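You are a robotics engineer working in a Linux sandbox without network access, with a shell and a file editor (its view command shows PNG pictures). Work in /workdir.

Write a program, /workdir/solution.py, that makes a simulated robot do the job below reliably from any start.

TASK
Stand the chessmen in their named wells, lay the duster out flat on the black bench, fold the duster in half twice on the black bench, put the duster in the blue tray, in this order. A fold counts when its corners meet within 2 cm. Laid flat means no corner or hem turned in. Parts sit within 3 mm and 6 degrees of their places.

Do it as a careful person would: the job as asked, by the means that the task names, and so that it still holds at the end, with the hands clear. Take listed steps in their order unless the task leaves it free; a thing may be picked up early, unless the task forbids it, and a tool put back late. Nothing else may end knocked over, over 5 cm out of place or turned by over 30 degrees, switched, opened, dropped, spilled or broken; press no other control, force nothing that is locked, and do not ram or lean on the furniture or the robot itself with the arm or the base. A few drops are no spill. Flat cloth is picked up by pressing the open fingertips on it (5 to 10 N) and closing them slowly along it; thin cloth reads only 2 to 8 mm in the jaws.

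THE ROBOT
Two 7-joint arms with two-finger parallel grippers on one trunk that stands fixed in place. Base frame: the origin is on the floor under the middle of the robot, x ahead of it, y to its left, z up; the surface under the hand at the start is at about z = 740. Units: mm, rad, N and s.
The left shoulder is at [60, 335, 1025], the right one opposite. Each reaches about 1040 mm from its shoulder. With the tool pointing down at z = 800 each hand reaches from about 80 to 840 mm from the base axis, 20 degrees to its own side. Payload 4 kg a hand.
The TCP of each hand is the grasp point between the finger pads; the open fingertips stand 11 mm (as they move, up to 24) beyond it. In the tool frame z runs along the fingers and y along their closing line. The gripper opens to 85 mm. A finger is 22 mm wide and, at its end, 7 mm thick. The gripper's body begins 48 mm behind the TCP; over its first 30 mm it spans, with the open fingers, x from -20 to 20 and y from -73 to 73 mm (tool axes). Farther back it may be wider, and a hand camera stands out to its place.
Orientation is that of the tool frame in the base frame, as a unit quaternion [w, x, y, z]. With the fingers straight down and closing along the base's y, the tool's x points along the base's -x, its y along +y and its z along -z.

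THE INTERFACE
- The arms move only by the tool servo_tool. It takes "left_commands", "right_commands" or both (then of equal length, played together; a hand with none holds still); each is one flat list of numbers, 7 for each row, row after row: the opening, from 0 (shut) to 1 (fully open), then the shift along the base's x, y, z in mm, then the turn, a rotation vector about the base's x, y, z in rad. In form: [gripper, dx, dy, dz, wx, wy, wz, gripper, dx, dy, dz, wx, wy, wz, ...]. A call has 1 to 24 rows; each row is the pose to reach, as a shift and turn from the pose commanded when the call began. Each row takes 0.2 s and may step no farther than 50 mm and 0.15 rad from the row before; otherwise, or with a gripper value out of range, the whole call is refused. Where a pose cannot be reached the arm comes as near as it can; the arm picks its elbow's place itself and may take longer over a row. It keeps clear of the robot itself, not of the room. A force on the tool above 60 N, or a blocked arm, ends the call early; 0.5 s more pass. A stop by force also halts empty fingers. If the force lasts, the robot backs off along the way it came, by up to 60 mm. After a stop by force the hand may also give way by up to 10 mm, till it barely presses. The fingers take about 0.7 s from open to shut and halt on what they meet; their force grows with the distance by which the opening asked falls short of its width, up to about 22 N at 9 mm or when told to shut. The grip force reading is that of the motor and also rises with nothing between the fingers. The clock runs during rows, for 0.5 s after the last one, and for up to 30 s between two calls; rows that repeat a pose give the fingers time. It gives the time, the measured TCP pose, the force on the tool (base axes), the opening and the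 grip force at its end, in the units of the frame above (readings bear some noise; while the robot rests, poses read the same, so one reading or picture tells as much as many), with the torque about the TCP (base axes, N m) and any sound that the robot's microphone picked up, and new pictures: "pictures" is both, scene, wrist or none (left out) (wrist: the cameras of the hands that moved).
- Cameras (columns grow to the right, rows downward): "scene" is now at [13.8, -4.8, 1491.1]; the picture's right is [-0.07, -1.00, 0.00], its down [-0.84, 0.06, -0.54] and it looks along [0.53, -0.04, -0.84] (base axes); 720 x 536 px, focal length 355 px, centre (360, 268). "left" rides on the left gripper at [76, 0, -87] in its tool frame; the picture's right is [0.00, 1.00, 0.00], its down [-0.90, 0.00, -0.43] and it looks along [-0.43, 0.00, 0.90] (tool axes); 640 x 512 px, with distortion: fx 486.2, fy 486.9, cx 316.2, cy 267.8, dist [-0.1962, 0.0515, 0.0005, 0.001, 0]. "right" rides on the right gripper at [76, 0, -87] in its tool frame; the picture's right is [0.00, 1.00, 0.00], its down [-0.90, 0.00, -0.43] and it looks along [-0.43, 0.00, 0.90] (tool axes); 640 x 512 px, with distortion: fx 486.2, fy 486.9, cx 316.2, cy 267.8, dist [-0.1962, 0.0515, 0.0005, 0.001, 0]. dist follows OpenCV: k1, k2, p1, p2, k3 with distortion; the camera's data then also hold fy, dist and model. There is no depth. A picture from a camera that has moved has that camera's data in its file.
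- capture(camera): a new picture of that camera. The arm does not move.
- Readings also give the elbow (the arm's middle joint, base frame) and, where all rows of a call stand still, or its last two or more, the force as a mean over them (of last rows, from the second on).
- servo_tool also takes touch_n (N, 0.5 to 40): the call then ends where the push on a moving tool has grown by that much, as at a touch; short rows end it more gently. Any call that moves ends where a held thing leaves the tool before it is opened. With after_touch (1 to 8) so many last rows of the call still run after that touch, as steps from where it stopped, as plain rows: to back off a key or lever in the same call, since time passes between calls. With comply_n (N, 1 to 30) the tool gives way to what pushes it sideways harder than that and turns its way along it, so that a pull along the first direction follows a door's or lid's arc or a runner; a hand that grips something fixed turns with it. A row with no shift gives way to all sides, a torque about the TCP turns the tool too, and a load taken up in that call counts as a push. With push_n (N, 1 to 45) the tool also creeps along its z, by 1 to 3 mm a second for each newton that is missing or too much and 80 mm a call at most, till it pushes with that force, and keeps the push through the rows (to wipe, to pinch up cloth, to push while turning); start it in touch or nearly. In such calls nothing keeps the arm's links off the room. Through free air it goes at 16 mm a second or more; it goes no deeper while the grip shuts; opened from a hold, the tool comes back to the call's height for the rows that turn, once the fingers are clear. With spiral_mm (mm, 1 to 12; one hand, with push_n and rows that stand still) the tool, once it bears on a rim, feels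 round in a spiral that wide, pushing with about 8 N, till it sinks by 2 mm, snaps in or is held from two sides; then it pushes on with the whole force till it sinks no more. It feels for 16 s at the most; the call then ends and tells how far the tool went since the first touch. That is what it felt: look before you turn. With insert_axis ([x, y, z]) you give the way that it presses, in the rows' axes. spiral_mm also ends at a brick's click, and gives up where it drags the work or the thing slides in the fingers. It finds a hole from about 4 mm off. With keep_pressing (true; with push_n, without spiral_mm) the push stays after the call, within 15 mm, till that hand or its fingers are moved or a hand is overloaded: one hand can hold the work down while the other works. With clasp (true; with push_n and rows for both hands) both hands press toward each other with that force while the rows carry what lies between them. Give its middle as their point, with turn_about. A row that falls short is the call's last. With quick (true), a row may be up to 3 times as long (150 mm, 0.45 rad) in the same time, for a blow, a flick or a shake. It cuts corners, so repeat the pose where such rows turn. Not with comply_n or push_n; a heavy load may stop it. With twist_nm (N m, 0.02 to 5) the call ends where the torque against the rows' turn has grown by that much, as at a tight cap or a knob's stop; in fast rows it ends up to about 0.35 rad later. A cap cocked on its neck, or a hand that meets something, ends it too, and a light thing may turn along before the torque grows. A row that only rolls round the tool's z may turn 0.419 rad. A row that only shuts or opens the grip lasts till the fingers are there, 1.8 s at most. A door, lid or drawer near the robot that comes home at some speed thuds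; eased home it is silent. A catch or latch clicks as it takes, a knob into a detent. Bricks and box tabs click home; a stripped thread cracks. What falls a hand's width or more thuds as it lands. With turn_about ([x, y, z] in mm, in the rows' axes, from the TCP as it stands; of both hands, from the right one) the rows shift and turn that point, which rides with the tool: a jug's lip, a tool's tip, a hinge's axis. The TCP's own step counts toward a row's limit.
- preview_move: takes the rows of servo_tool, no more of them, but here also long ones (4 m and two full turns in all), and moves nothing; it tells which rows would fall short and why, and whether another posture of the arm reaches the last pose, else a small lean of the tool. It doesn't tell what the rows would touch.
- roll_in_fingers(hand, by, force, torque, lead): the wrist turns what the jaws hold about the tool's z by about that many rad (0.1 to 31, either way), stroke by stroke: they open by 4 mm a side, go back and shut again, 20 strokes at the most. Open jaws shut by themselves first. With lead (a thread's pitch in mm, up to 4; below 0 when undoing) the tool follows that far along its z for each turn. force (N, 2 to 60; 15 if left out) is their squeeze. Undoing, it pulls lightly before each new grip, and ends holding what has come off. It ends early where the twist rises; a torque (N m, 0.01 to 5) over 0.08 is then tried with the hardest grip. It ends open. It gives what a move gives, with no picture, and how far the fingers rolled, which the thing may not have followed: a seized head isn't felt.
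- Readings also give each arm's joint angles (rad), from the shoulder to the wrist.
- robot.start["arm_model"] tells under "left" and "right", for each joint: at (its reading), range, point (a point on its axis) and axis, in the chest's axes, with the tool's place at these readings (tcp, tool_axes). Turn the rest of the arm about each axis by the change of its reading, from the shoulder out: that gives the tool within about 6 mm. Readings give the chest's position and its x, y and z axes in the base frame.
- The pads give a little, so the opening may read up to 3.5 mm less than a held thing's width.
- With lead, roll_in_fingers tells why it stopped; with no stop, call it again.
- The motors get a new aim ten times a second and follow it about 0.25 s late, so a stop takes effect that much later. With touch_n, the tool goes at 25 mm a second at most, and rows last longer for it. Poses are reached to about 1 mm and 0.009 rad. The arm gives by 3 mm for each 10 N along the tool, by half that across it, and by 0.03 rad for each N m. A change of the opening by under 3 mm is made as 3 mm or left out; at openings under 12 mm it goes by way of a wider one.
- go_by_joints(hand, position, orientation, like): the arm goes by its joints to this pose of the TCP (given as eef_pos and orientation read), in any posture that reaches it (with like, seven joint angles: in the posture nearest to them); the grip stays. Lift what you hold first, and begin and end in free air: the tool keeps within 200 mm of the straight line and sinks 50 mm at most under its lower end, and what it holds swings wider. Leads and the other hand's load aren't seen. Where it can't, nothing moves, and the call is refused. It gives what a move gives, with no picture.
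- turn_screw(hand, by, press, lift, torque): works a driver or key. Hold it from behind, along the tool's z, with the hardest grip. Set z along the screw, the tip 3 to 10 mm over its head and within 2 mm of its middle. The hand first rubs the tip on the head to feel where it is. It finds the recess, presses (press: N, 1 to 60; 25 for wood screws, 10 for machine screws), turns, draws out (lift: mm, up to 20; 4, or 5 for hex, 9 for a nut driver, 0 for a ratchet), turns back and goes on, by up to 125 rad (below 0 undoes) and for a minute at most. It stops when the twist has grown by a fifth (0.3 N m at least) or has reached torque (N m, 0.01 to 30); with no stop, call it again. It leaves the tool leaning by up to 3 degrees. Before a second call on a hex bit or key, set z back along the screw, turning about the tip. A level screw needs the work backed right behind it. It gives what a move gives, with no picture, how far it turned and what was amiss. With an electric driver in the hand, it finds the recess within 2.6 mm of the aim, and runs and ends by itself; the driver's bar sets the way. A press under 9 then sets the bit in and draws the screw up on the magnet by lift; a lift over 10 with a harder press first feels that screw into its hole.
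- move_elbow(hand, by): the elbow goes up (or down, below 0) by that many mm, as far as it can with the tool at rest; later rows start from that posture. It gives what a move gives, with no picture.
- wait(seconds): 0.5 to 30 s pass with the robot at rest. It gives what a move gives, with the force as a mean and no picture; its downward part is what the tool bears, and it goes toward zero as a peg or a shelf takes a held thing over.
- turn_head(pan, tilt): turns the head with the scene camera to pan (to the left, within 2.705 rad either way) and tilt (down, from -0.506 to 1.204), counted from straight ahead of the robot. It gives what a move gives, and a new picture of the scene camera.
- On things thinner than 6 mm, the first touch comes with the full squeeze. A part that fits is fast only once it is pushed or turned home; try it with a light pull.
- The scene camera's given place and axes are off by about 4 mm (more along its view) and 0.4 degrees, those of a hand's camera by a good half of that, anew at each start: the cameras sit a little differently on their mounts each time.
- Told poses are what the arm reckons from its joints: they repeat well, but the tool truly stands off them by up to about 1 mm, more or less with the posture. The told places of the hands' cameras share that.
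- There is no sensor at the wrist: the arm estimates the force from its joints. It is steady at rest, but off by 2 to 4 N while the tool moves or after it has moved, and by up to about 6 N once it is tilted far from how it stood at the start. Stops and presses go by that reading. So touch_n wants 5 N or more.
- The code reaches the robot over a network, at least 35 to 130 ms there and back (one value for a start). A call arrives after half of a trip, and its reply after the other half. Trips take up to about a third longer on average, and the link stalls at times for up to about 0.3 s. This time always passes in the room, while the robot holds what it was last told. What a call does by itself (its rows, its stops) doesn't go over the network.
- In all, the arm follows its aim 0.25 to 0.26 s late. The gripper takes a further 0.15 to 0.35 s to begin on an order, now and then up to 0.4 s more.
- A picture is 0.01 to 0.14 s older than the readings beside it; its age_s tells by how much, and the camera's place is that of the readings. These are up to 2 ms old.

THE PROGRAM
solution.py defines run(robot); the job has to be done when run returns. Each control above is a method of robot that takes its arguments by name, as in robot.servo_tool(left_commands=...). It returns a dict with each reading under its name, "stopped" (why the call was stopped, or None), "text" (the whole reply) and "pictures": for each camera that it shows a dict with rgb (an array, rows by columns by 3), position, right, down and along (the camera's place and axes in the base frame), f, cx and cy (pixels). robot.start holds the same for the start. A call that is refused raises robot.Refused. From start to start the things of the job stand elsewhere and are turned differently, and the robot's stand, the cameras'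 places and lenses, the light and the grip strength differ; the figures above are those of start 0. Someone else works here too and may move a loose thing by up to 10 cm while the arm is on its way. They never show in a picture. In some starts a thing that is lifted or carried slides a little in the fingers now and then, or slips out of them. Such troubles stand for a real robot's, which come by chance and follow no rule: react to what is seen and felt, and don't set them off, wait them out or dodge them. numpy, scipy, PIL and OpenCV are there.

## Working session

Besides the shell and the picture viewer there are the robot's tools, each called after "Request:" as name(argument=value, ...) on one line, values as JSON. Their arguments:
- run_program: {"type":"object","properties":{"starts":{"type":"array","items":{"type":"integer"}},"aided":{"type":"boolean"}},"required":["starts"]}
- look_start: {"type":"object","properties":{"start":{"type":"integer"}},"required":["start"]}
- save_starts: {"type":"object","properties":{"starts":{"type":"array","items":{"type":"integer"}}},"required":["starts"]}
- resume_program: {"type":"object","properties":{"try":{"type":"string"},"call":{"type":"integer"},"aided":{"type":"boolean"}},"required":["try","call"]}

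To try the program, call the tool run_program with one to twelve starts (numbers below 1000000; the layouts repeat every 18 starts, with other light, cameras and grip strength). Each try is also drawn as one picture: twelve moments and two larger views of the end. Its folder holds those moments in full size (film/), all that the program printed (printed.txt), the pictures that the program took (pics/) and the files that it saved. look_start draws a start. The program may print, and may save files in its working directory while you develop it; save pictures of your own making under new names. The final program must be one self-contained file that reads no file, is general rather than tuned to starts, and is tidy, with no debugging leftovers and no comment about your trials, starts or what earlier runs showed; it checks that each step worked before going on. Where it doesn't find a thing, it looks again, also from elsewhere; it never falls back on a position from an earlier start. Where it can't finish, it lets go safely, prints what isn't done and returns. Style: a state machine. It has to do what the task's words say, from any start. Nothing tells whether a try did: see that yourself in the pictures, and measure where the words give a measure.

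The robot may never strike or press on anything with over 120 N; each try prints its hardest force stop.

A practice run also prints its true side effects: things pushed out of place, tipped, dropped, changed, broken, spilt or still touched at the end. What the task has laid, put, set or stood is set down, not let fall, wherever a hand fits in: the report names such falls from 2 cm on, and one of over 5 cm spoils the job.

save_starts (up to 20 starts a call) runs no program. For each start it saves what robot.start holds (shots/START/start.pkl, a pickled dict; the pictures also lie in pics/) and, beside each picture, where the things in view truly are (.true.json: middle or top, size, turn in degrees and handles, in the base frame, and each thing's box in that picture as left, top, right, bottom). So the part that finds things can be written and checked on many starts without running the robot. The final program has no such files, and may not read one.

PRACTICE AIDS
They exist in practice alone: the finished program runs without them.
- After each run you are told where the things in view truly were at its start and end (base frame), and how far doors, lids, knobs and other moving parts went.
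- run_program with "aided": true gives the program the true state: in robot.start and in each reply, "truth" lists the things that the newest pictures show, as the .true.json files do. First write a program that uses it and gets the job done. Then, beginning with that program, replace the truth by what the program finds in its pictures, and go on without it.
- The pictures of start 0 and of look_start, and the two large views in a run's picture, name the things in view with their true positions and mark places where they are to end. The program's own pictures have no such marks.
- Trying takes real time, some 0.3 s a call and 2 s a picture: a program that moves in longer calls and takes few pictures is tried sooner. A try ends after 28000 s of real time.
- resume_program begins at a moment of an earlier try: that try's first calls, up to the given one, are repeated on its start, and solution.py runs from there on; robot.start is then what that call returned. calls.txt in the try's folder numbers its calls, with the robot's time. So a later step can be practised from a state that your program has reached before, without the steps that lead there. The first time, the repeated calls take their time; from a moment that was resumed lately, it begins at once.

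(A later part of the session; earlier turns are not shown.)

```bash
cd /workdir && cat src/j_workplace.py src/c_view.py src/g_hand.py; cat dev/dbg.py; cat dev/e_full.py; ls dev
```

```text
# ---------------------------------------------------------------- the workplace

CAMERA_IN_TOOL = np.array([76.0, 0.0, -87.0])


class Workplace:
    """What is known about the bench, and safe ways over it."""

    def __init__(self, robot):
        self.body = Body(robot)
        self.left, self.right = self.body.arms
        self.front = self.stand = self.leaflet = self.tray = None
        self.labels = None   # the name of each well
        self.seated = set()  # the wells that have their chessmen
        self.loose = []      # the other chessmen
        self.spots = []      # red things that are not recognised yet
        self.heap = None     # points on the duster, while it is only in the way
        self.failures = 0    # setbacks since the job last got on
        self.chance = np.random.default_rng(0)

    def whim(self):
        """A cost by chance that grows with the failures, so that a plan that failed is not just repeated."""
        return self.chance.uniform(0, min(self.failures, 4))

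    def seated_man(self, well):
        return Man(KINDS[self.labels[well]], self.stand.place(WELLS[well], WELL_FLOOR), turn_z(self.stand.yaw))

    @property
    def men(self):
        return self.loose + [self.seated_man(well) for well in self.seated]

    def loose_places(self):
        return [man.middle[:2] for man in self.loose] + self.spots

    def others(self, man):
        return [other for other in self.men if not man or np.linalg.norm(other.middle - man.middle) > 10]

    def obstacles(self, but=None):
        """Points on everything that the hands must keep clear of."""
        points = [np.zeros((0, 3)), *(man.envelope for man in self.others(but))]
        points += [Man(KINDS['KING'], at_height(spot, BENCH_Z), np.eye(3)).envelope for spot in self.spots]
        if self.stand:
            points.append(self.stand.place(Plan(-Stand.half, Stand.half + 1, 10).points.reshape(-1, 2)))
        if self.leaflet:
            points.append(self.leaflet.points)
        if self.tray:
            points.append(self.tray.place(edge_model(Tray.half, 0)[0][::2]))
        if self.heap is not None:
            points.append(self.heap)
        return np.concatenate(points)

    def travel(self, arm, goal, frame, load=None, step=45.0):
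        """Goes up, over and down to a pose, at the lowest height that is clear.

        `load` holds points of what is carried, in the tool frame.
        """
        goal, start, points = np.asarray(goal, float), arm.position, self.obstacles()
        outward = unit((start + goal)[:2] / 2 - arm.shoulder[:2])

        def safe(position, row_frame):
            if (not 250 < arm.posture(position, row_frame)[0] < 728
                    or lowest_point(position, row_frame, arm.grip) < BENCH_Z + 14
                    or hand_clearance(position, row_frame, arm.grip, points) < 14):
                return False
            if load is None:
                return True
            carried = position + load @ row_frame.T
            near = points[np.linalg.norm(points - carried.mean(0), axis=1) < 80]
            return (carried[:, 2].min() > BENCH_Z + 14
                    and np.linalg.norm(near[:, None] - carried, axis=2).min(initial=np.inf) > 14)

        lowest = min(start[2], goal[2])
        for rise, bow in itertools.product(np.arange(0, 330, 20), (0, 70)):
            height = lowest + rise
            first, last = at_height(start, max(height, start[2])), at_height(goal, max(height, goal[2]))
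            across = [(last, frame)]
            if bow:
                across.insert(0, ((first + last) / 2 + at_height(bow * outward, 0), None))
            if all(safe(*row[1:]) for row in arm.path(across, 25.0, start=first)):
                ends = [(first, None)] if first[2] > start[2] + 1 else []
                return arm.move(*ends, *across, *([(goal, frame)] if last[2] > goal[2] + 1 else []), step=step)
        raise Setback(f'there is no clear way for the {arm.name} hand')

    def park(self, *arms):
        """Takes the hands out of the head camera's view of the bench."""
        for arm in arms or self.body.arms:
            place = np.array([380.0, 560.0 if arm is self.left else -480.0, 1060.0])
            if np.linalg.norm(arm.position - place) > 20:
                self.travel(arm, place, tool_frame(arm.side * np.pi / 2))
                arm.straighten()

    def look_poses(self, arm, target, distance, slant, yaws, lean=0.0):
        """Hand poses (yaw, position, frame) from which its camera sees the target `slant` off the vertical."""
        points, poses = self.obstacles(), []
        for yaw in yaws:
            frame = tool_frame(yaw, max(slant - 0.42, lean))
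            eye = target + distance * at_height(-np.sin(slant) * heading(yaw), np.cos(slant))
            position = eye - frame @ CAMERA_IN_TOOL
            if arm.can_reach(position, frame) and hand_clearance(position, frame, arm.grip, points) > 18:
                poses.append((yaw, position, frame))
        return poses

    def effort(self, arm, position, frame):
        """A measure of how far the wrist must turn for a pose, and of how near its limit it gets."""
        roll = arm.posture(position, frame)[2]
        return abs(roll - arm.roll) + 4 * max(abs(roll - np.pi) - 2.3, 0)

    def look_down(self, arm, target, distance):
        """A view of a place from above, and what the fingers hide in it; None if it is out of reach."""
        arm.grip = FULL_OPENING
        poses = self.look_poses(arm, target, distance, 0.1, np.arange(12) * np.pi / 6, lean=-0.3)
        if not poses:
            return None
        self.travel(arm, *min(poses, key=lambda pose: self.effort(arm, *pose[1:]) + 2 * self.whim())[1:])
        view = self.body.look(arm.name)
        return view, fingers_in(view, arm)

    def overviews(self, point):
        """Views of the bench, each with what the robot hides in it: first the head's, then the hands'."""
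        self.park()
        for aside in (0, 0.4, -0.4):
            view = self.body.aim_head(turn_z(aside) @ at_height(point, BENCH_Z))
            yield view, arms_in(view, self.body.arms)
        for arm in self.body.arms[::1 if point[1] > 0 else -1]:
            for x, y in ((400, 480), (620, 480), (620, 110), (400, 110)):
                sight = self.look_down(arm, np.array([x, arm.side * y, BENCH_Z]), 470)
                if sight:
                    yield sight
            self.park(arm)

    def known_red(self, view, margin, but=None):
        return grow(silhouette(view, [part for man in self.others(but) for part in man.parts]), margin)

    def note_stand(self, view, hidden):
        """Looks for the stand in an overview, and notes it if it is new or has moved."""
        if self.leaflet:
            hidden = hidden | silhouette(view, [self.leaflet.solid]) & ~silhouette(view, [self.stand.solid] if self.stand else [])
        stand, strength = search_stand(view, hidden, (250, -350), (850, 700))
        flog('stand seen',stand.pose,strength) #DBG
        if strength > 0.3 and not self.stand:
            self.stand = stand
        elif strength > 0.3 and np.linalg.norm(stand.centre - self.stand.centre) > 20:
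            self.stand = Stand(*stand.centre, self.stand.yaw + wrap(stand.yaw - self.stand.yaw, np.pi))
        return strength > 0.3

    def note_red(self, view, hidden):
        """Forgets the loose chessmen that an overview shows to be gone, and notes new red things."""
        red, shown = red_mask(view) & ~hidden, view.valid & ~hidden
        if self.leaflet:
            printed = silhouette(view, [self.leaflet.solid])
            red &= ~(printed & grow(white_mask(view, hidden), 3)) & ~ndimage.binary_erosion(printed, iterations=8)
        slack = 0.012 * view.f
        missing = shown & ~grow(red | yellow_mask(view), slack)
        self.loose = [man for man in self.loose
                      if np.sum(missing[outline := silhouette(view, man.parts)]) <= 0.3 * outline.sum()]
        for spot in red_spots(view, red & ~self.known_red(view, slack)):
            if all(np.linalg.norm(spot - other) > 30 for other in self.spots):
                self.spots.append(spot)
        flog('red',len(self.loose),len(self.seated),'spots',np.array(self.spots)) #DBG

    def survey_bench(self):
        """Looks for the leaflet, the stand and the chessmen; the more has failed, the farther it looks."""
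        self.spots, found = [], False
        for count, (view, hidden) in enumerate(self.overviews((480, 170))):
            found = found or self.note_stand(view, hidden)
            if count < 3 and not self.leaflet:
                self.leaflet = find_leaflet(view, hidden | grow(silhouette(view, [self.stand.solid] if found else []), 3))
            self.note_red(view, hidden)
            if found and (len(self.men) + len(self.spots) >= len(WELLS) or count >= 4 * (self.failures - 1)):
                break
        return found

# ---------------------------------------------------------------- pictures

class View:
    """A picture without lens distortion, and its pinhole camera."""

    def __init__(self, picture, mount_error=None):
        self.rgb = np.ascontiguousarray(picture['rgb'])
        self.valid = np.ones(self.rgb.shape[:2], bool)
        self.f = float(picture['f'])
        self.centre = np.array([picture['cx'], picture['cy']], float)
        if 'dist' in picture:
            self._undistort(picture)
        axes = np.array([picture[k] for k in ('right', 'down', 'along')], float).T
        self.told = np.array(picture['position'], float), Rotation.from_matrix(axes).as_matrix()
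        self.correct(np.zeros(6) if mount_error is None else mount_error)

    def _undistort(self, picture, border=45):
        height, width = self.valid.shape
        lens = np.array([[self.f, 0, self.centre[0]],
                         [0, picture.get('fy', self.f), self.centre[1]], [0, 0, 1]])
        self.centre = self.centre + border
        pinhole = np.array([[self.f, 0, self.centre[0]], [0, self.f, self.centre[1]], [0, 0, 1]])
        u, v = cv2.initUndistortRectifyMap(lens, np.array(picture['dist'], float), None, pinhole,
                                           (width + 2 * border, height + 2 * border), cv2.CV_32FC1)
        self.rgb = cv2.remap(self.rgb, u, v, cv2.INTER_LINEAR, borderMode=cv2.BORDER_REPLICATE)
        self.valid = (u > 1) & (u < width - 2) & (v > 1) & (v < height - 2)

    def correct(self, mount_error):
        """Applies the camera's mounting error: a shift and a turn in its own axes."""
        position, axes = self.told
        self.position = position + axes @ mount_error[:3]
        self.axes = axes @ turn(mount_error[3:])

    def project(self, points):
        local = (np.asarray(points, float) - self.position) @ self.axes
        return self.centre + self.f * local[..., :2] / np.maximum(local[..., 2:], 1.0)

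    def rays(self, pixels):
        return at_height((np.asarray(pixels, float) - self.centre) / self.f, 1.0) @ self.axes.T

    def on_plane(self, pixels, z):
        rays = self.rays(pixels)
        return self.position + rays * (z - self.position[2]) / np.minimum(rays[..., 2:], -1e-3)

    def sample(self, image, points):
        """The image's values where these points appear; zero outside the picture."""
        pixels = self.project(points).astype(np.float32)
        return pick(image, pixels)

    def sees(self, points):
        return self.sample(self.valid, points) > 0.99


def pick(image, pixels):
    """Bilinear samples of an image at an array of pixel positions."""
    image = np.asarray(image, np.float32)
    flat = np.asarray(pixels, np.float32).reshape(-1, 2)
    width = 1024
    padded = np.resize(flat, (-(-max(len(flat), 1) // width), width, 2))
    values = cv2.remap(image, padded, None, cv2.INTER_LINEAR).reshape(-1, *image.shape[2:])
    return values[:len(flat)].reshape(np.shape(pixels)[:-1] + image.shape[2:])


# ---------------------------------------------------------------- the hand's shape

def finger_boxes(opening):
    """Boxes (low and high corner, tool frame) around the pads, fingers and their links."""
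    tip, pad = fingertip_reach(opening), opening / 2
    one_side = [((-11, pad, tip - 38), (11, pad + 7.5, tip)),
                ((-8, pad, tip - 38), (8, pad + 13, tip - 5)),
                ((-18, max(pad - 6, 0), tip - 44), (18, pad + 24, tip - 37)),
                ((-18, max(pad - 6, 0), tip - 52), (18, pad + 32, tip - 44)),
                ((-20, max(pad - 20, 0), tip - 60), (20, min(pad + 36, 74), tip - 52)),
                ((-20, max(pad - 20, 0), tip - 68), (20, min(pad + 40, 74), tip - 60)),
                ((-20, 0, tip - 78), (20, min(pad + 46, 74), tip - 68)),
                ((-20, 0, -100), (20, 63 + 0.12 * opening, tip - 78))]
    other_side = [((a[0], -b[1], a[2]), (b[0], -a[1], b[2])) for a, b in one_side]
    return np.array(one_side + other_side, float)


WRIST_BOXES = np.array([((-38, -38, -150), (38, 38, -85)), ((-52, -20, -128), (0, 20, -80)),
                        ((30, -24, -128), (100, 24, -76)), ((0, -48, -195), (90, 48, -125)),
                        ((-48, -48, -360), (48, 48, -150))], float)


def hand_boxes(opening):
    return np.concatenate([finger_boxes(opening), WRIST_BOXES])


def hand_clearance(position, frame, opening, points):
    """The least distance from the hand to any of the points."""
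    local = (points - position) @ frame
    local = local[(np.abs(local[:, :2]).max(1) < 140) & (local[:, 2] < 65)]
    if len(local) == 0:
        return 40.0
    boxes = hand_boxes(opening)
    outside = np.maximum(np.maximum(boxes[:, 0] - local[:, None], local[:, None] - boxes[:, 1]), 0)
    return min(float(np.sqrt((outside ** 2).sum(2).min())), 40.0)


def hand_corners(position, frame, boxes):
    return [position + block(*box.T) @ frame.T for box in boxes]


def lowest_point(position, frame, opening):
    boxes = hand_boxes(opening)
    return position[2] + np.minimum(boxes[:, 0] * frame[2], boxes[:, 1] * frame[2]).sum(1).min()


def fingers_in(view, arm):
    """The pixels of a hand's own camera that its fingers cover."""
    parts = hand_corners(arm.position, arm.frame, finger_boxes(max(arm.opening, 0))[[0, 1, 2, 3, 8, 9, 10, 11]])
    return grow(silhouette(view, parts), 8)


def arms_in(view, arms):
    """The pixels that these arms cover in the view of a camera that they do not carry."""
    parts = []
    for arm in arms:
        joints = [arm.shoulder - 170 * UP, arm.shoulder, arm.reading('elbow'),
                  arm.position - WRIST_TO_TCP * arm.frame[:, 2]]
        for a, b in zip(joints, joints[1:]):
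            parts += [ball(62, a + t * (b - a)) for t in np.linspace(0, 1, 12)]
        parts += hand_corners(arm.position, arm.frame, hand_boxes(arm.opening))
    ahead = [part for part in parts if ((part - view.position) @ view.axes[:, 2]).min() > 10]
    return grow(silhouette(view, ahead), 3)


# ---------------------------------------------------------------- the other things on the bench

LEAFLET_WIDTH, LEAFLET_DEPTH, LEAFLET_HEIGHT = 420.0, 195.0, 265.0
BENCH_PLAN = Plan((150, -860), (1150, 860), 4.0)


def white_mask(view, hidden):
    """Bright, nearly colourless pixels."""
    colours, pale = channels(view), paleness(view)
    under = view.sample(pale, at_height(BENCH_PLAN.points[40:130, 110:320], BENCH_Z))
    return (pale > np.median(under) + 0.45) & (colours.min(0) > 0.68 * colours.max(0)) & ~hidden


class Leaflet:
    """The tent card at the back of the bench, given by the ends of its front foot."""

    def __init__(self, right_end, left_end):
        along = unit(left_end - right_end)
        spare = max(LEAFLET_WIDTH - np.linalg.norm(left_end - right_end), 0) + 5
        start, back = right_end - spare * along, -left_of(along)
        length = np.linalg.norm(left_end - right_end) + 2 * spare
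        u, v = np.meshgrid(np.linspace(0, length, 36), np.linspace(0, LEAFLET_DEPTH, 41))
        rise = LEAFLET_HEIGHT * (1 - np.abs(2 * v / LEAFLET_DEPTH - 1))
        sheet = at_height(start + u[..., None] * along + v[..., None] * back, BENCH_Z + rise)
        self.points = sheet.reshape(-1, 3)
        self.solid = sheet[::20, ::35].reshape(-1, 3)


def find_leaflet(view, hidden):
    """Finds the straight front foot of the largest white thing."""
    white = cleaned(white_mask(view, hidden), 40)
    face = BENCH_PLAN.of(view, white) > 0.5
    face = cv2.morphologyEx(face.astype(np.uint8), cv2.MORPH_CLOSE, np.ones((5, 5))) > 0
    face[:75] = False
    found = blobs(face, 1500)
    if not found:
        return None
    columns = np.unique(found[0][:, 0])
    foot = BENCH_PLAN.places([(c, found[0][found[0][:, 0] == c, 1].min()) for c in columns])
    lines = [np.abs((foot - a) @ left_of(unit(b - a))) < 5
             for a, b in itertools.combinations(foot[::5], 2) if abs(bearing(b - a) - np.pi / 2) < 0.8]
    if not lines:
        return None
    on_line = foot[max(lines, key=np.sum)]
    return Leaflet(on_line[0], on_line[-1])


def red_spots(view, mask):
    """Rough places of the red things in a mask; a long blob gives one for each end."""
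    spots = []
    for pixels in blobs(mask, 12):
        places = view.on_plane(pixels, BENCH_Z + 25)[:, :2]
        area = len(pixels) * (np.linalg.norm(view.on_plane(pixels[0], BENCH_Z) - view.position) / view.f) ** 2
        if area > 250 and 150 < places[:, 0].mean() < 900 and abs(places[:, 1].mean()) < 800:
            spots.append(places.mean(0))
    return spots


# ---- DEV ONLY
import time as _time, json as _json
_T0=_time.time()
def log(*a):
    print(*[np.round(v,1).tolist() if isinstance(v,np.ndarray) else (round(float(v),2) if isinstance(v,(float,np.floating)) else v) for v in a],flush=True)
def brief(arm,tag=''):
    r=arm.body.readings; log(tag,'t',r['t'],arm.name[0],arm.position,'F',arm.reading('contact_force'),'o',arm.opening,'g',arm.reading('grip_force'),(r['stopped'] or '')[:40],'rt',round(_time.time()-_T0))
def truth(body,name='duster',cam='scene'):
    if cam: body.look(cam)
    out=[t for t in body.readings.get('truth',[]) if t['name']==name]
    if name=='duster':
        if not out: return None
        t=out[0]; log('duster',np.array(t['own_corners']).astype(int).tolist(),'open',t['lies_open'],'top',t['top_z'],'t',body.readings['t'],'rt',round(_time.time()-_T0)); return np.array(t['own_corners'],float)
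    return out
def loadpic(path):
    path=path[:-4] if path.endswith('.png') else path
    d=_json.load(open(path+'.json')); d['rgb']=cv2.imread(path+'.png')[:,:,::-1].copy(); return d
def crop(path,size=90,out=450):
    v=View(loadpic(path)); bl=blobs(yellow_mask(v))
    if not bl: return cv2.resize(v.rgb,(out,out))
    c=((bl[0].min(0)+bl[0].max(0))/2).astype(int); size=max(size,int(np.ptp(bl[0],axis=0).max()/2+10))
    im=cv2.copyMakeBorder(v.rgb,500,500,500,500,cv2.BORDER_CONSTANT)[c[1]+500-size:c[1]+500+size,c[0]+500-size:c[0]+500+size]
    im=cv2.resize(im,(out,out),interpolation=cv2.INTER_CUBIC); p=path.split('/'); cv2.putText(im,p[-3][-7:]+' '+p[-1][:5],(3,14),0,.5,(0,255,0),1); return im
def sheet(ims,cols=4,out='pics/m.png'):
    ims=list(ims)
    while len(ims)%cols: ims.append(ims[0]*0)
    cv2.imwrite(out,np.vstack([np.hstack(ims[i:i+cols]) for i in range(0,len(ims),cols)])[:,:,::-1])
import pickle as _pickle
_LOG=[]; _N=[0]
def flog(*a):
    if not _LOG: _LOG.append(open('log.txt','w'))
    print(*[np.round(v,1).tolist() if isinstance(v,np.ndarray) else (round(float(v),2) if isinstance(v,(float,np.floating)) else v) for v in a],file=_LOG[0],flush=True)
def true_duster(body):
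    t=[t for t in body.readings.get('truth') or [] if t['name']=='duster']
    return t[0] if t else None
_TR=[]
def trace(body,control,arguments):
    if not _TR: _TR.append(open('trace.txt','w')); _TR.append(0)
    _TR[1]+=1; r=body.readings; f=lambda k,n=0:' '.join(f'{v:.{n}f}' for v in np.atleast_1d(r.get(k,0)))
    print(_TR[1],f"{r['t']:.1f}",control[:7],*[f'{k}={v}' for k,v in arguments.items() if 'comm' not in k and np.isscalar(v)],*[f"|{a[0]} {f(a+'_eef_pos',1)} F {f(a+'_contact_force',1)} o {f(a+'_opening',1)} q {f(a+'_joint angles',1)}" for a in ('left','right')],(r.get('stopped') or '')[:70],file=_TR[0],flush=True)
def draw_shape(shape,views,C=None,marks=(),half=220):
    p=Plan(shape.centre-half,shape.centre+half+.5,1.); H=shape.plan.value(shape.height,p.points); M=shape.covers(p.points)
    v=views[0]; im=v.sample(v.rgb,at_height(p.points,CLOTH_Z+ndimage.gaussian_filter(H,3)*M)).astype(np.uint8)
    col=cv2.applyColorMap(np.clip(np.sqrt((np.maximum(H,-1)+1)/45)*255,0,255).astype(np.uint8),cv2.COLORMAP_TURBO)[...,::-1]*M[...,None]
    out=[]
    for k,im in enumerate((im,col)):
        im=im[::-1,::-1].astype(np.uint8).copy(); Q=lambda q:tuple(int(v) for v in np.array(im.shape[1::-1])-1-np.round(p.pixels(q)))
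        if C is not None:
            for c in C: cv2.circle(im,Q(c),5,(0,255,0) if c[2]<745 else (255,255,255),1)
        if k:
            for t in shape.tips()[:6]: cv2.putText(im,f'{t.doubt:.0f}',Q(t.place-14*t.inward-[5,-5]),0,.55,(255,255,255),2)
        else: cv2.putText(im,f'c {shape.centre[0]:.0f},{shape.centre[1]:.0f} a{shape.area/SIDE**2:.2f}',(4,2*half-6),0,.5,(255,255,255),1)
        out.append(im[:2*half,:2*half])
    return np.vstack(out)
def dump(job,centre):
    views,hidden=job.last_views
    t=true_duster(job.body); C=np.array(t['own_corners']) if t else None; s=job.shape
    flog('scan',_N[0],'area',s.area/SIDE**2,'floor',s.floor,'true',t and t['lies_open'],C,'t',job.body.readings['t'],'rt',_time.time()-_T0)
    for tip in s.tips()[:6]: flog('   tip',tip.place,tip.doubt,np.round(tip.marks,2).tolist(),'true' if C is not None and np.linalg.norm(C-at_height(tip.place,741),axis=1).min()<7 else '')
    cv2.imwrite(f'scan{_N[0]:02d}.png',draw_shape(s,views,C)[:,:,::-1])
    _pickle.dump(dict(centre=centre,truth=t,views=[dict(jpg=cv2.imencode('.jpg',v.rgb,[1,97])[1],valid=np.packbits(v.valid),hidden=np.packbits(h),f=v.f,centre=v.centre,position=v.position,axes=v.axes) for v,h in zip(views,hidden)]),open(f'scan{_N[0]:02d}.pkl','wb')); _N[0]+=1
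def load_scan(path):
    d=_pickle.load(open(path,'rb')); views=[]; hidden=[]
    for q in d['views']:
        v=View.__new__(View); v.rgb=cv2.imdecode(q['jpg'],1); sh=v.rgb.shape[:2]; un=lambda a:np.unpackbits(a)[:sh[0]*sh[1]].reshape(sh)>0
        v.valid=un(q['valid']); v.f,v.centre,v.position,v.axes=q['f'],q['centre'],q['position'],q['axes']; views.append(v); hidden.append(un(q['hidden']))
    return views,hidden,d['centre'],d['truth']
def SNAP(job,txt): pass
def dump_views(name,views,hidden,**more):
    _pickle.dump(dict(centre=more,truth=None,views=[dict(jpg=cv2.imencode('.jpg',v.rgb,[1,97])[1],valid=np.packbits(v.valid),hidden=np.packbits(h),f=v.f,centre=v.centre,position=v.position,axes=v.axes) for v,h in zip(views,hidden)]),open(name,'wb'))
def setback_log(job,e):
    import traceback
    flog('SETBACK',repr(e),'t',job.body.readings['t'],'call',_TR and _TR[1])
    if not isinstance(e,Setback): flog(traceback.format_exc()); raise SystemExit(traceback.format_exc()[-700:])
    for t in job.body.readings.get('truth') or []:
        if t['name'].startswith('red') and t.get('tilt'): flog('   true',t)
def run_pics(run,cam='left'):
    """call number -> picture path"""
    import glob,re
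    calls=[int(l.split()[0]) for l in open(f'runs/{run}/trace.txt') if f'camera={cam}' in l]
    files=[f for f in sorted(glob.glob(f'runs/{run}/pics/*_{cam}.png'),key=lambda f:int(f.split('/')[-1].split('_')[0])) if '/000_' not in f]
    return dict(zip(calls,files))
def run_view(run,call,cam='left',err=None):
    """view, and an arm stand-in, from a finished run"""
    import types
    pic=loadpic(run_pics(run,cam)[call]); v=View(pic,err)
    l=[l for l in open(f'runs/{run}/trace.txt') if l.split()[0]==str(call)][0].split('|')[1 if cam=='left' else 2].split()
    C=np.array([[0,1,0],[-.902,0,-.431],[-.431,0,.902]]).T
    arm=types.SimpleNamespace(position=np.array(l[1:4],float),opening=float(l[l.index('o')+1]),frame=Rotation.from_matrix(v.told[1]@C.T).as_matrix())
    return v,arm
def overlay(red,man,size=300,gain=1.):
    v=red.view; px=v.project(man.place(man.rim(v))); c=((px.min(0)+px.max(0))/2).astype(int); s=int(np.ptp(px,axis=0).max()/2+15)
    im=np.clip(v.rgb*gain,0,255).astype(np.uint8); im[~red.clear]//=2
    cut=lambda a:cv2.resize(cv2.copyMakeBorder(a,400,400,400,400,0)[c[1]+400-s:c[1]+400+s,c[0]+400-s:c[0]+400+s],(size,size),interpolation=cv2.INTER_CUBIC)
    im=cut(im); m=cut(red.distance)<0; im[m^ndimage.binary_erosion(m)]=(0,160,255)
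    for p in (px-c+s+.5)*size/2/s: cv2.circle(im,tuple(int(x) for x in p),1,(0,255,0),-1)
    return im
def hold_log(job,man,seen,deep):
    arm=job.left; T=[t for t in job.body.readings.get('truth') or [] if t['name']=='red '+man.kind.name.lower()]
    t=min(T,key=lambda t:np.linalg.norm(t['centre']-man.middle)) if T else None
    flog('  in hand',_TR[1],man.kind.name,(seen.position-man.position)@arm.frame,seen.misfit,seen.swelling,'deep',(deep.position-man.position)@arm.frame,deep.misfit,'o',arm.opening,'TRUE',*(((t['centre']-arm.position)@arm.frame,(t['centre']-seen.middle)@arm.frame,t['tilt']) if t else ()))
import builtins as _b
def print(*a,**k):
    if not k and a and str(a[0]).startswith(('Setback in','Letting')): return flog(*a) if a[0].startswith('Let') else None
    _b.print(*a,**k)
def run(robot):
    job=Job(robot); job.run()
    log('t',job.body.readings['t'],'rt',_time.time()-_T0)
__pycache__
bench_red.py
brief.py
build.sh
cl.py
crops.py
dbg.py
e.py
e_chess.py
e_drop.py
e_flat.py
e_fold.py
e_full.py
ed.py
flat.pkl
layouts.py
lib.py
lint.py
mont.py
scans.py
seq.py
show.sh
slides.py
src_v1
src_v2
src_v3
src_v4
src_v5
src_v6
t.py
t2.py
t3.py
t_face.py
t_face2.py
t_flat.py
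t_flat2.py
t_off.py
t_pieces.py
t_pinch.py
t_plan.py
t_plan2.py
t_stand.py
tips.py
wr.py
x.py
x14.py
x4.py
x7.py
x9.py
xf.py
xlib.py
```

```bash
cd /workdir && ls runs/052_start9 runs/052_start9/pics | head -60; cat runs/052_start9/printed.txt | tail -20; cat runs/052_start9/trace.txt | cut -c1-230; sed -n 283,303p src/m_clothjob.py
```

```text
runs/052_start9:
calls.txt
film
film.png
log.txt
pics
printed.txt
scan00.pkl
scan00.png
shots.png
solution.py
trace.txt

runs/052_start9/pics:
435_right.json
435_right.png
436_scene.json
436_scene.png
445_right.json
445_right.png
447_right.json
447_right.png
449_right.json
449_right.png
451_right.json
451_right.png
453_right.json
453_right.png
454_scene.json
454_scene.png
456_right.json
456_right.png
459_right.json
459_right.png
461_right.json
461_right.png
466_right.json
466_right.png
468_right.json
468_right.png
473_right.json
473_right.png
475_right.json
475_right.png
477_right.json
477_right.png
480_right.json
480_right.png
guide 4.1 60.3 [[-144, -8, -10], [-141, -7, -11], [146, -8, -11], [146, -7, -9]]
h35 4.1 60.3 [[-136, -5, -10], [-134, -4, -11], [140, -4, -11], [139, -4, -9]]
h50 4.1 60.3 [[-127, -2, -10], [-124, -1, -11], [132, -1, -11], [131, 0, -9]]
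h65 4.1 60.3 [[-116, 1, -10], [-113, 1, -11], [122, 0, -11], [121, 1, -9]]
h80 4.1 60.3 [[-107, 4, -10], [-104, 5, -11], [116, 6, -11], [116, 7, -9]]
shut 4.1 4.1 [[-91, -2, -20], [-89, 0, -21], [91, -6, -21], [90, -6, -19]]
span 116.86
level 4.1 4.1 [[-21, -24, -89], [-20, -17, -89], [8, -19, -89], [9, -17, -88]]
hang 4.1 4.1 [[-34, -17, -91], [-29, -14, -96], [-17, -16, -101], [-5, -20, -95]]
gaps [4, 8, 11, 28, 35, 39]
1 602.9 capture camera=scene |l 450.1 379.6 1000.3 F 0.1 1.3 0.4 o 15.9 q -0.2 0.1 -0.1 1.9 0.0 0.9 0.0 |r 375.5 69.1 1067.9 F -0.5 1.0 0.3 o 85.1 q 1.2 0.4 -0.1 1.4 0.7 1.4 -1.5 
2 606.7 servo_t |l 450.1 379.7 1000.4 F -0.6 1.5 0.1 o 15.9 q -0.2 0.1 -0.1 1.9 0.0 0.9 0.0 |r 475.8 -54.0 868.3 F 0.8 1.3 -0.3 o 60.3 q 0.6 0.6 0.1 1.6 -0.1 0.9 -2.1 
3 609.7 servo_t |l 475.1 58.3 870.2 F 2.8 1.5 0.6 o 50.0 q 0.7 0.6 0.3 1.6 -0.2 1.0 -2.0 |r 475.9 -54.0 868.2 F 0.4 1.7 -0.1 o 60.3 q 0.6 0.6 0.1 1.6 -0.1 0.9 -2.1 
4 610.8 servo_t |l 475.3 58.2 794.7 F 0.7 1.4 -2.1 o 50.0 q 0.7 0.7 0.2 1.7 -0.2 0.8 -1.9 |r 475.8 -54.0 868.3 F 0.1 1.9 0.2 o 60.3 q 0.6 0.6 0.1 1.6 -0.1 0.9 -2.1 
5 612.0 servo_t |l 474.7 57.4 766.8 F 1.1 1.2 -1.7 o 50.0 q 0.7 0.8 0.2 1.7 -0.2 0.7 -1.9 |r 475.8 -54.0 868.3 F 0.2 2.0 0.3 o 60.3 q 0.6 0.6 0.1 1.6 -0.1 0.9 -2.1 
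6 614.1 servo_t push_n=7.0 |l 475.8 56.8 761.8 F -0.3 3.2 7.6 o 50.7 q 0.7 0.8 0.2 1.7 -0.3 0.7 -1.9 |r 475.7 -54.0 868.4 F 0.1 1.9 0.3 o 60.3 q 0.6 0.6 0.1 1.6 -0.1 0.9 -2.1 
7 621.7 servo_t push_n=7.0 |l 476.2 55.8 765.1 F -1.2 1.8 7.4 o 4.1 q 0.7 0.8 0.2 1.7 -0.3 0.7 -1.9 |r 475.7 -54.0 868.4 F 0.1 1.9 0.3 o 60.3 q 0.6 0.6 0.1 1.6 -0.1 0.9 -2.1 
8 622.6 servo_t |l 474.9 58.4 766.2 F 0.5 1.8 -1.4 o 4.1 q 0.7 0.8 0.2 1.7 -0.2 0.7 -1.9 |r 475.8 -54.0 868.3 F 0.1 1.9 0.3 o 60.3 q 0.6 0.6 0.1 1.6 -0.1 0.9 -2.1 
9 624.2 servo_t |l 475.1 58.1 766.6 F 1.3 1.6 -2.4 o 4.1 q 0.7 0.8 0.2 1.7 -0.2 0.7 -1.9 |r 476.4 -58.8 769.7 F -0.7 0.3 -0.6 o 60.3 q 0.3 0.8 -0.2 1.8 -0.3 0.5 -1.7 
10 624.2 capture camera=right |l 475.1 58.1 766.6 F 1.3 1.6 -2.4 o 4.1 q 0.7 0.8 0.2 1.7 -0.2 0.7 -1.9 |r 476.4 -58.8 769.7 F -0.7 0.3 -0.6 o 60.3 q 0.3 0.8 -0.2 1.8 -0.3 0.5 -1.7 
11 626.0 servo_t |l 475.2 58.2 798.5 F 0.1 1.4 -0.6 o 4.1 q 0.5 0.7 0.0 1.8 -0.4 0.6 -1.7 |r 476.2 -59.3 769.5 F -1.2 0.9 -0.6 o 60.3 q 0.3 0.8 -0.2 1.8 -0.3 0.5 -1.7 
12 626.0 capture camera=right |l 475.2 58.2 798.5 F 0.1 1.4 -0.6 o 4.1 q 0.5 0.7 0.0 1.8 -0.4 0.6 -1.7 |r 476.2 -59.3 769.5 F -1.2 0.9 -0.6 o 60.3 q 0.3 0.8 -0.2 1.8 -0.3 0.5 -1.7 
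13 627.2 servo_t |l 474.9 57.8 813.5 F 2.1 1.0 -0.7 o 4.1 q 0.4 0.7 -0.0 1.8 -0.5 0.6 -1.6 |r 476.2 -59.3 769.5 F -1.1 0.9 -0.6 o 60.3 q 0.3 0.8 -0.2 1.8 -0.3 0.5 -1.7 
14 627.2 capture camera=right |l 474.9 57.8 813.5 F 2.1 1.0 -0.7 o 4.1 q 0.4 0.7 -0.0 1.8 -0.5 0.6 -1.6 |r 476.2 -59.3 769.5 F -1.1 0.9 -0.6 o 60.3 q 0.3 0.8 -0.2 1.8 -0.3 0.5 -1.7 
15 628.6 servo_t |l 475.2 57.9 827.3 F 1.7 1.5 0.0 o 4.1 q 0.4 0.6 -0.0 1.8 -0.4 0.6 -1.6 |r 476.2 -59.2 769.5 F -1.1 1.0 -0.6 o 60.3 q 0.3 0.8 -0.2 1.8 -0.3 0.5 -1.7 
16 628.6 capture camera=right |l 475.2 57.9 827.3 F 1.7 1.5 0.0 o 4.1 q 0.4 0.6 -0.0 1.8 -0.4 0.6 -1.6 |r 476.2 -59.2 769.5 F -1.1 1.0 -0.6 o 60.3 q 0.3 0.8 -0.2 1.8 -0.3 0.5 -1.7 
17 629.8 servo_t |l 475.0 54.7 842.8 F 0.9 1.4 -2.1 o 4.1 q 0.4 0.6 -0.0 1.8 -0.4 0.7 -1.6 |r 476.3 -59.2 769.5 F -1.1 1.0 -0.6 o 60.3 q 0.3 0.8 -0.2 1.8 -0.3 0.5 -1.7 
18 629.8 capture camera=right |l 475.0 54.7 842.8 F 0.9 1.4 -2.1 o 4.1 q 0.4 0.6 -0.0 1.8 -0.4 0.7 -1.6 |r 476.3 -59.2 769.5 F -1.1 1.0 -0.6 o 60.3 q 0.3 0.8 -0.2 1.8 -0.3 0.5 -1.7 
19 629.8 capture camera=scene |l 475.0 54.7 842.8 F 0.9 1.4 -2.1 o 4.1 q 0.4 0.6 -0.0 1.8 -0.4 0.7 -1.6 |r 476.3 -59.2 769.5 F -1.1 1.0 -0.6 o 60.3 q 0.3 0.8 -0.2 1.8 -0.3 0.5 -1.7 
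20 631.1 servo_t |l 474.9 54.7 842.8 F 0.9 1.6 -1.8 o 4.1 q 0.4 0.6 -0.0 1.8 -0.4 0.7 -1.6 |r 476.0 -61.1 785.1 F -0.3 0.3 0.2 o 60.3 q 0.3 0.7 -0.2 1.8 -0.3 0.5 -1.7 
21 631.1 capture camera=right |l 474.9 54.7 842.8 F 0.9 1.6 -1.8 o 4.1 q 0.4 0.6 -0.0 1.8 -0.4 0.7 -1.6 |r 476.0 -61.1 785.1 F -0.3 0.3 0.2 o 60.3 q 0.3 0.7 -0.2 1.8 -0.3 0.5 -1.7 
22 638.1 servo_t |l 475.0 54.7 842.8 F 0.6 1.3 -2.0 o 4.1 q 0.4 0.6 -0.0 1.8 -0.4 0.7 -1.6 |r 476.1 -61.0 785.0 F -0.3 0.2 0.1 o 12.6 q 0.3 0.7 -0.2 1.8 -0.3 0.5 -1.7 
23 640.1 servo_t |l 475.0 54.7 842.8 F 0.8 1.3 -1.9 o 4.1 q 0.4 0.6 -0.0 1.8 -0.4 0.7 -1.6 |r 476.1 -61.0 785.0 F -0.3 0.1 0.2 o 4.1 q 0.3 0.7 -0.2 1.8 -0.3 0.5 -1.7 
24 640.1 capture camera=right |l 475.0 54.7 842.8 F 0.8 1.3 -1.9 o 4.1 q 0.4 0.6 -0.0 1.8 -0.4 0.7 -1.6 |r 476.1 -61.0 785.0 F -0.3 0.1 0.2 o 4.1 q 0.3 0.7 -0.2 1.8 -0.3 0.5 -1.7 
25 641.9 servo_t |l 475.4 58.1 854.3 F 0.4 1.7 -0.4 o 4.1 q 0.7 0.6 0.2 1.6 -0.2 0.9 -2.0 |r 475.1 -51.2 854.1 F -0.4 2.0 -0.9 o 4.1 q 0.6 0.6 0.1 1.6 -0.1 0.9 -2.1 
26 641.9 capture camera=right |l 475.4 58.1 854.3 F 0.4 1.7 -0.4 o 4.1 q 0.7 0.6 0.2 1.6 -0.2 0.9 -2.0 |r 475.1 -51.2 854.1 F -0.4 2.0 -0.9 o 4.1 q 0.6 0.6 0.1 1.6 -0.1 0.9 -2.1 
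27 642.7 servo_t |l 474.8 61.0 854.7 F 1.1 2.1 0.4 o 4.1 q 0.7 0.6 0.2 1.6 -0.2 0.9 -2.0 |r 474.4 -54.7 853.5 F -0.7 2.8 -0.9 o 4.1 q 0.6 0.6 0.1 1.6 -0.1 0.9 -2.1 
28 643.5 servo_t |l 475.1 63.4 854.3 F 1.4 0.0 1.3 o 4.1 q 0.7 0.6 0.2 1.6 -0.2 0.9 -2.0 |r 474.5 -56.4 853.2 F -0.5 4.5 -0.1 o 4.1 q 0.6 0.6 0.1 1.6 -0.1 0.9 -2.1 
29 644.2 servo_t |l 474.9 64.3 855.3 F 0.1 -4.4 0.5 o 4.1 q 0.7 0.6 0.2 1.6 -0.2 0.9 -2.0 |r 474.7 -57.5 853.2 F 0.3 7.4 -3.1 o 4.1 q 0.6 0.6 0.1 1.6 -0.1 0.9 -2.1 
30 646.6 servo_t |l 342.8 56.0 916.5 F -0.2 -7.1 2.1 o 4.1 q 0.9 0.3 0.2 1.9 -0.1 0.9 -2.2 |r 341.8 -66.1 916.2 F 0.8 7.6 -2.6 o 4.1 q 0.8 0.3 0.1 1.9 -0.0 0.9 -2.3 
31 646.6 capture camera=right |l 342.8 56.0 916.5 F -0.2 -7.1 2.1 o 4.1 q 0.9 0.3 0.2 1.9 -0.1 0.9 -2.2 |r 341.8 -66.1 916.2 F 0.8 7.6 -2.6 o 4.1 q 0.8 0.3 0.1 1.9 -0.0 0.9 -2.3 
32 650.2 servo_t |l 533.5 56.3 773.7 F 0.9 -5.2 1.5 o 4.1 q 0.5 1.0 0.2 1.1 -0.3 1.3 -1.9 |r 533.1 -65.3 773.6 F -1.2 4.4 -2.3 o 4.1 q 0.4 1.0 0.0 1.1 -0.2 1.3 -1.9 
33 650.2 capture camera=right |l 533.5 56.3 773.7 F 0.9 -5.2 1.5 o 4.1 q 0.5 1.0 0.2 1.1 -0.3 1.3 -1.9 |r 533.1 -65.3 773.6 F -1.2 4.4 -2.3 o 4.1 q 0.4 1.0 0.0 1.1 -0.2 1.3 -1.9 
34 652.7 servo_t |l 533.8 55.9 774.4 F 0.0 0.6 0.0 o 24.1 q 0.5 1.0 0.2 1.1 -0.3 1.3 -1.9 |r 532.5 -64.8 773.7 F -0.9 0.1 -0.3 o 24.1 q 0.5 1.0 0.0 1.1 -0.2 1.3 -1.9 
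35 654.4 servo_t |l 580.9 58.9 810.7 F 0.7 0.6 -0.6 o 24.1 q 0.5 1.1 0.2 0.8 -0.3 1.5 -1.9 |r 582.5 -69.6 814.0 F -1.2 0.5 -1.2 o 24.1 q 0.4 1.1 0.0 0.8 -0.2 1.5 -1.9 
36 655.9 servo_t |l 573.4 54.8 934.4 F 0.6 1.0 -1.6 o 24.1 q 0.6 0.7 0.2 1.1 -0.2 1.3 -1.9 |r 572.4 -65.0 933.9 F -0.1 0.9 -0.9 o 24.1 q 0.5 0.7 0.1 1.2 -0.1 1.3 -2.0 
37 659.7 servo_t |l 450.1 380.5 999.7 F -0.1 1.5 -1.5 o 24.1 q -0.2 0.1 -0.1 1.9 0.0 0.9 0.0 |r 352.2 -17.8 1067.8 F 0.3 1.5 0.2 o 85.1 q 1.2 0.2 -0.1 1.8 0.7 1.2 -2.0 
38 659.7 capture camera=right |l 450.1 380.5 999.7 F -0.1 1.5 -1.5 o 24.1 q -0.2 0.1 -0.1 1.9 0.0 0.9 0.0 |r 352.2 -17.8 1067.8 F 0.3 1.5 0.2 o 85.1 q 1.2 0.2 -0.1 1.8 0.7 1.2 -2.0 
39 661.3 servo_t |l 450.1 380.4 999.7 F -0.1 1.8 -1.5 o 24.1 q -0.2 0.1 -0.1 1.9 0.0 0.9 0.0 |r 448.3 -46.9 1076.0 F -1.1 0.8 0.4 o 85.1 q 0.6 0.2 -0.2 1.6 0.3 1.1 -1.2 
40 661.3 capture camera=right |l 450.1 380.4 999.7 F -0.1 1.8 -1.5 o 24.1 q -0.2 0.1 -0.1 1.9 0.0 0.9 0.0 |r 448.3 -46.9 1076.0 F -1.1 0.8 0.4 o 85.1 q 0.6 0.2 -0.2 1.6 0.3 1.1 -1.2 
41 662.5 servo_t |l 449.9 380.4 999.8 F 0.3 2.5 -1.8 o 24.1 q -0.2 0.1 -0.1 1.9 0.0 0.9 0.0 |r 472.1 46.4 1076.0 F 1.2 0.9 0.3 o 85.1 q 0.8 0.6 -0.2 1.0 0.4 1.6 -1.1 
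42 662.5 capture camera=right |l 449.9 380.4 999.8 F 0.3 2.5 -1.8 o 24.1 q -0.2 0.1 -0.1 1.9 0.0 0.9 0.0 |r 472.1 46.4 1076.0 F 1.2 0.9 0.3 o 85.1 q 0.8 0.6 -0.2 1.0 0.4 1.6 -1.1 
43 663.9 servo_t |l 450.2 380.4 999.6 F 0.2 2.8 -1.1 o 24.1 q -0.2 0.1 -0.1 1.9 0.0 0.9 0.0 |r 375.3 69.1 1068.0 F -0.1 2.1 0.0 o 85.1 q 1.1 0.5 -0.2 1.4 0.7 1.4 -1.5 
44 663.9 capture camera=right |l 450.2 380.4 999.6 F 0.2 2.8 -1.1 o 24.1 q -0.2 0.1 -0.1 1.9 0.0 0.9 0.0 |r 375.3 69.1 1068.0 F -0.1 2.1 0.0 o 85.1 q 1.1 0.5 -0.2 1.4 0.7 1.4 -1.5 
            count = int(np.ceil(max(max(np.linalg.norm(shift) / step, np.linalg.norm(rotvec) / 0.13, 1)
                                    for _, shift, rotvec in legs)))
            for path, shift, rotvec in legs:
                grip, position, frame = path[-1]
                path += [(grip, position + t * shift, turn(t * rotvec) @ frame)
                         for t in np.arange(1, count + 1) / count]
        self.body.play({arm: path[1:] for arm, path in paths.items()}, tolerance=12)

    def press(self, holds, force=PRESS):
        self.body.servo({h.arm: [[h.arm.grip / FULL_OPENING, 0, 0, 0, 0, 0, 0]] * 8 for h in holds},
                        push_n=force)

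    def hover(self, holds, poses):
        """Brings the open hands to poses over their holds, and makes sure that the duster is still there."""
        for arm in self.body.arms:
            if all(hold.arm is not arm for hold in holds):
                self.travel(arm, *self.stand_by(arm))
        for hold, pose in sorted(zip(holds, poses), key=lambda pair: np.linalg.norm(pair[0].arm.position - pair[1][0])):
            hold.arm.grip = hold.opening
            self.travel(hold.arm, *pose)
            if len(holds) > 1:
```

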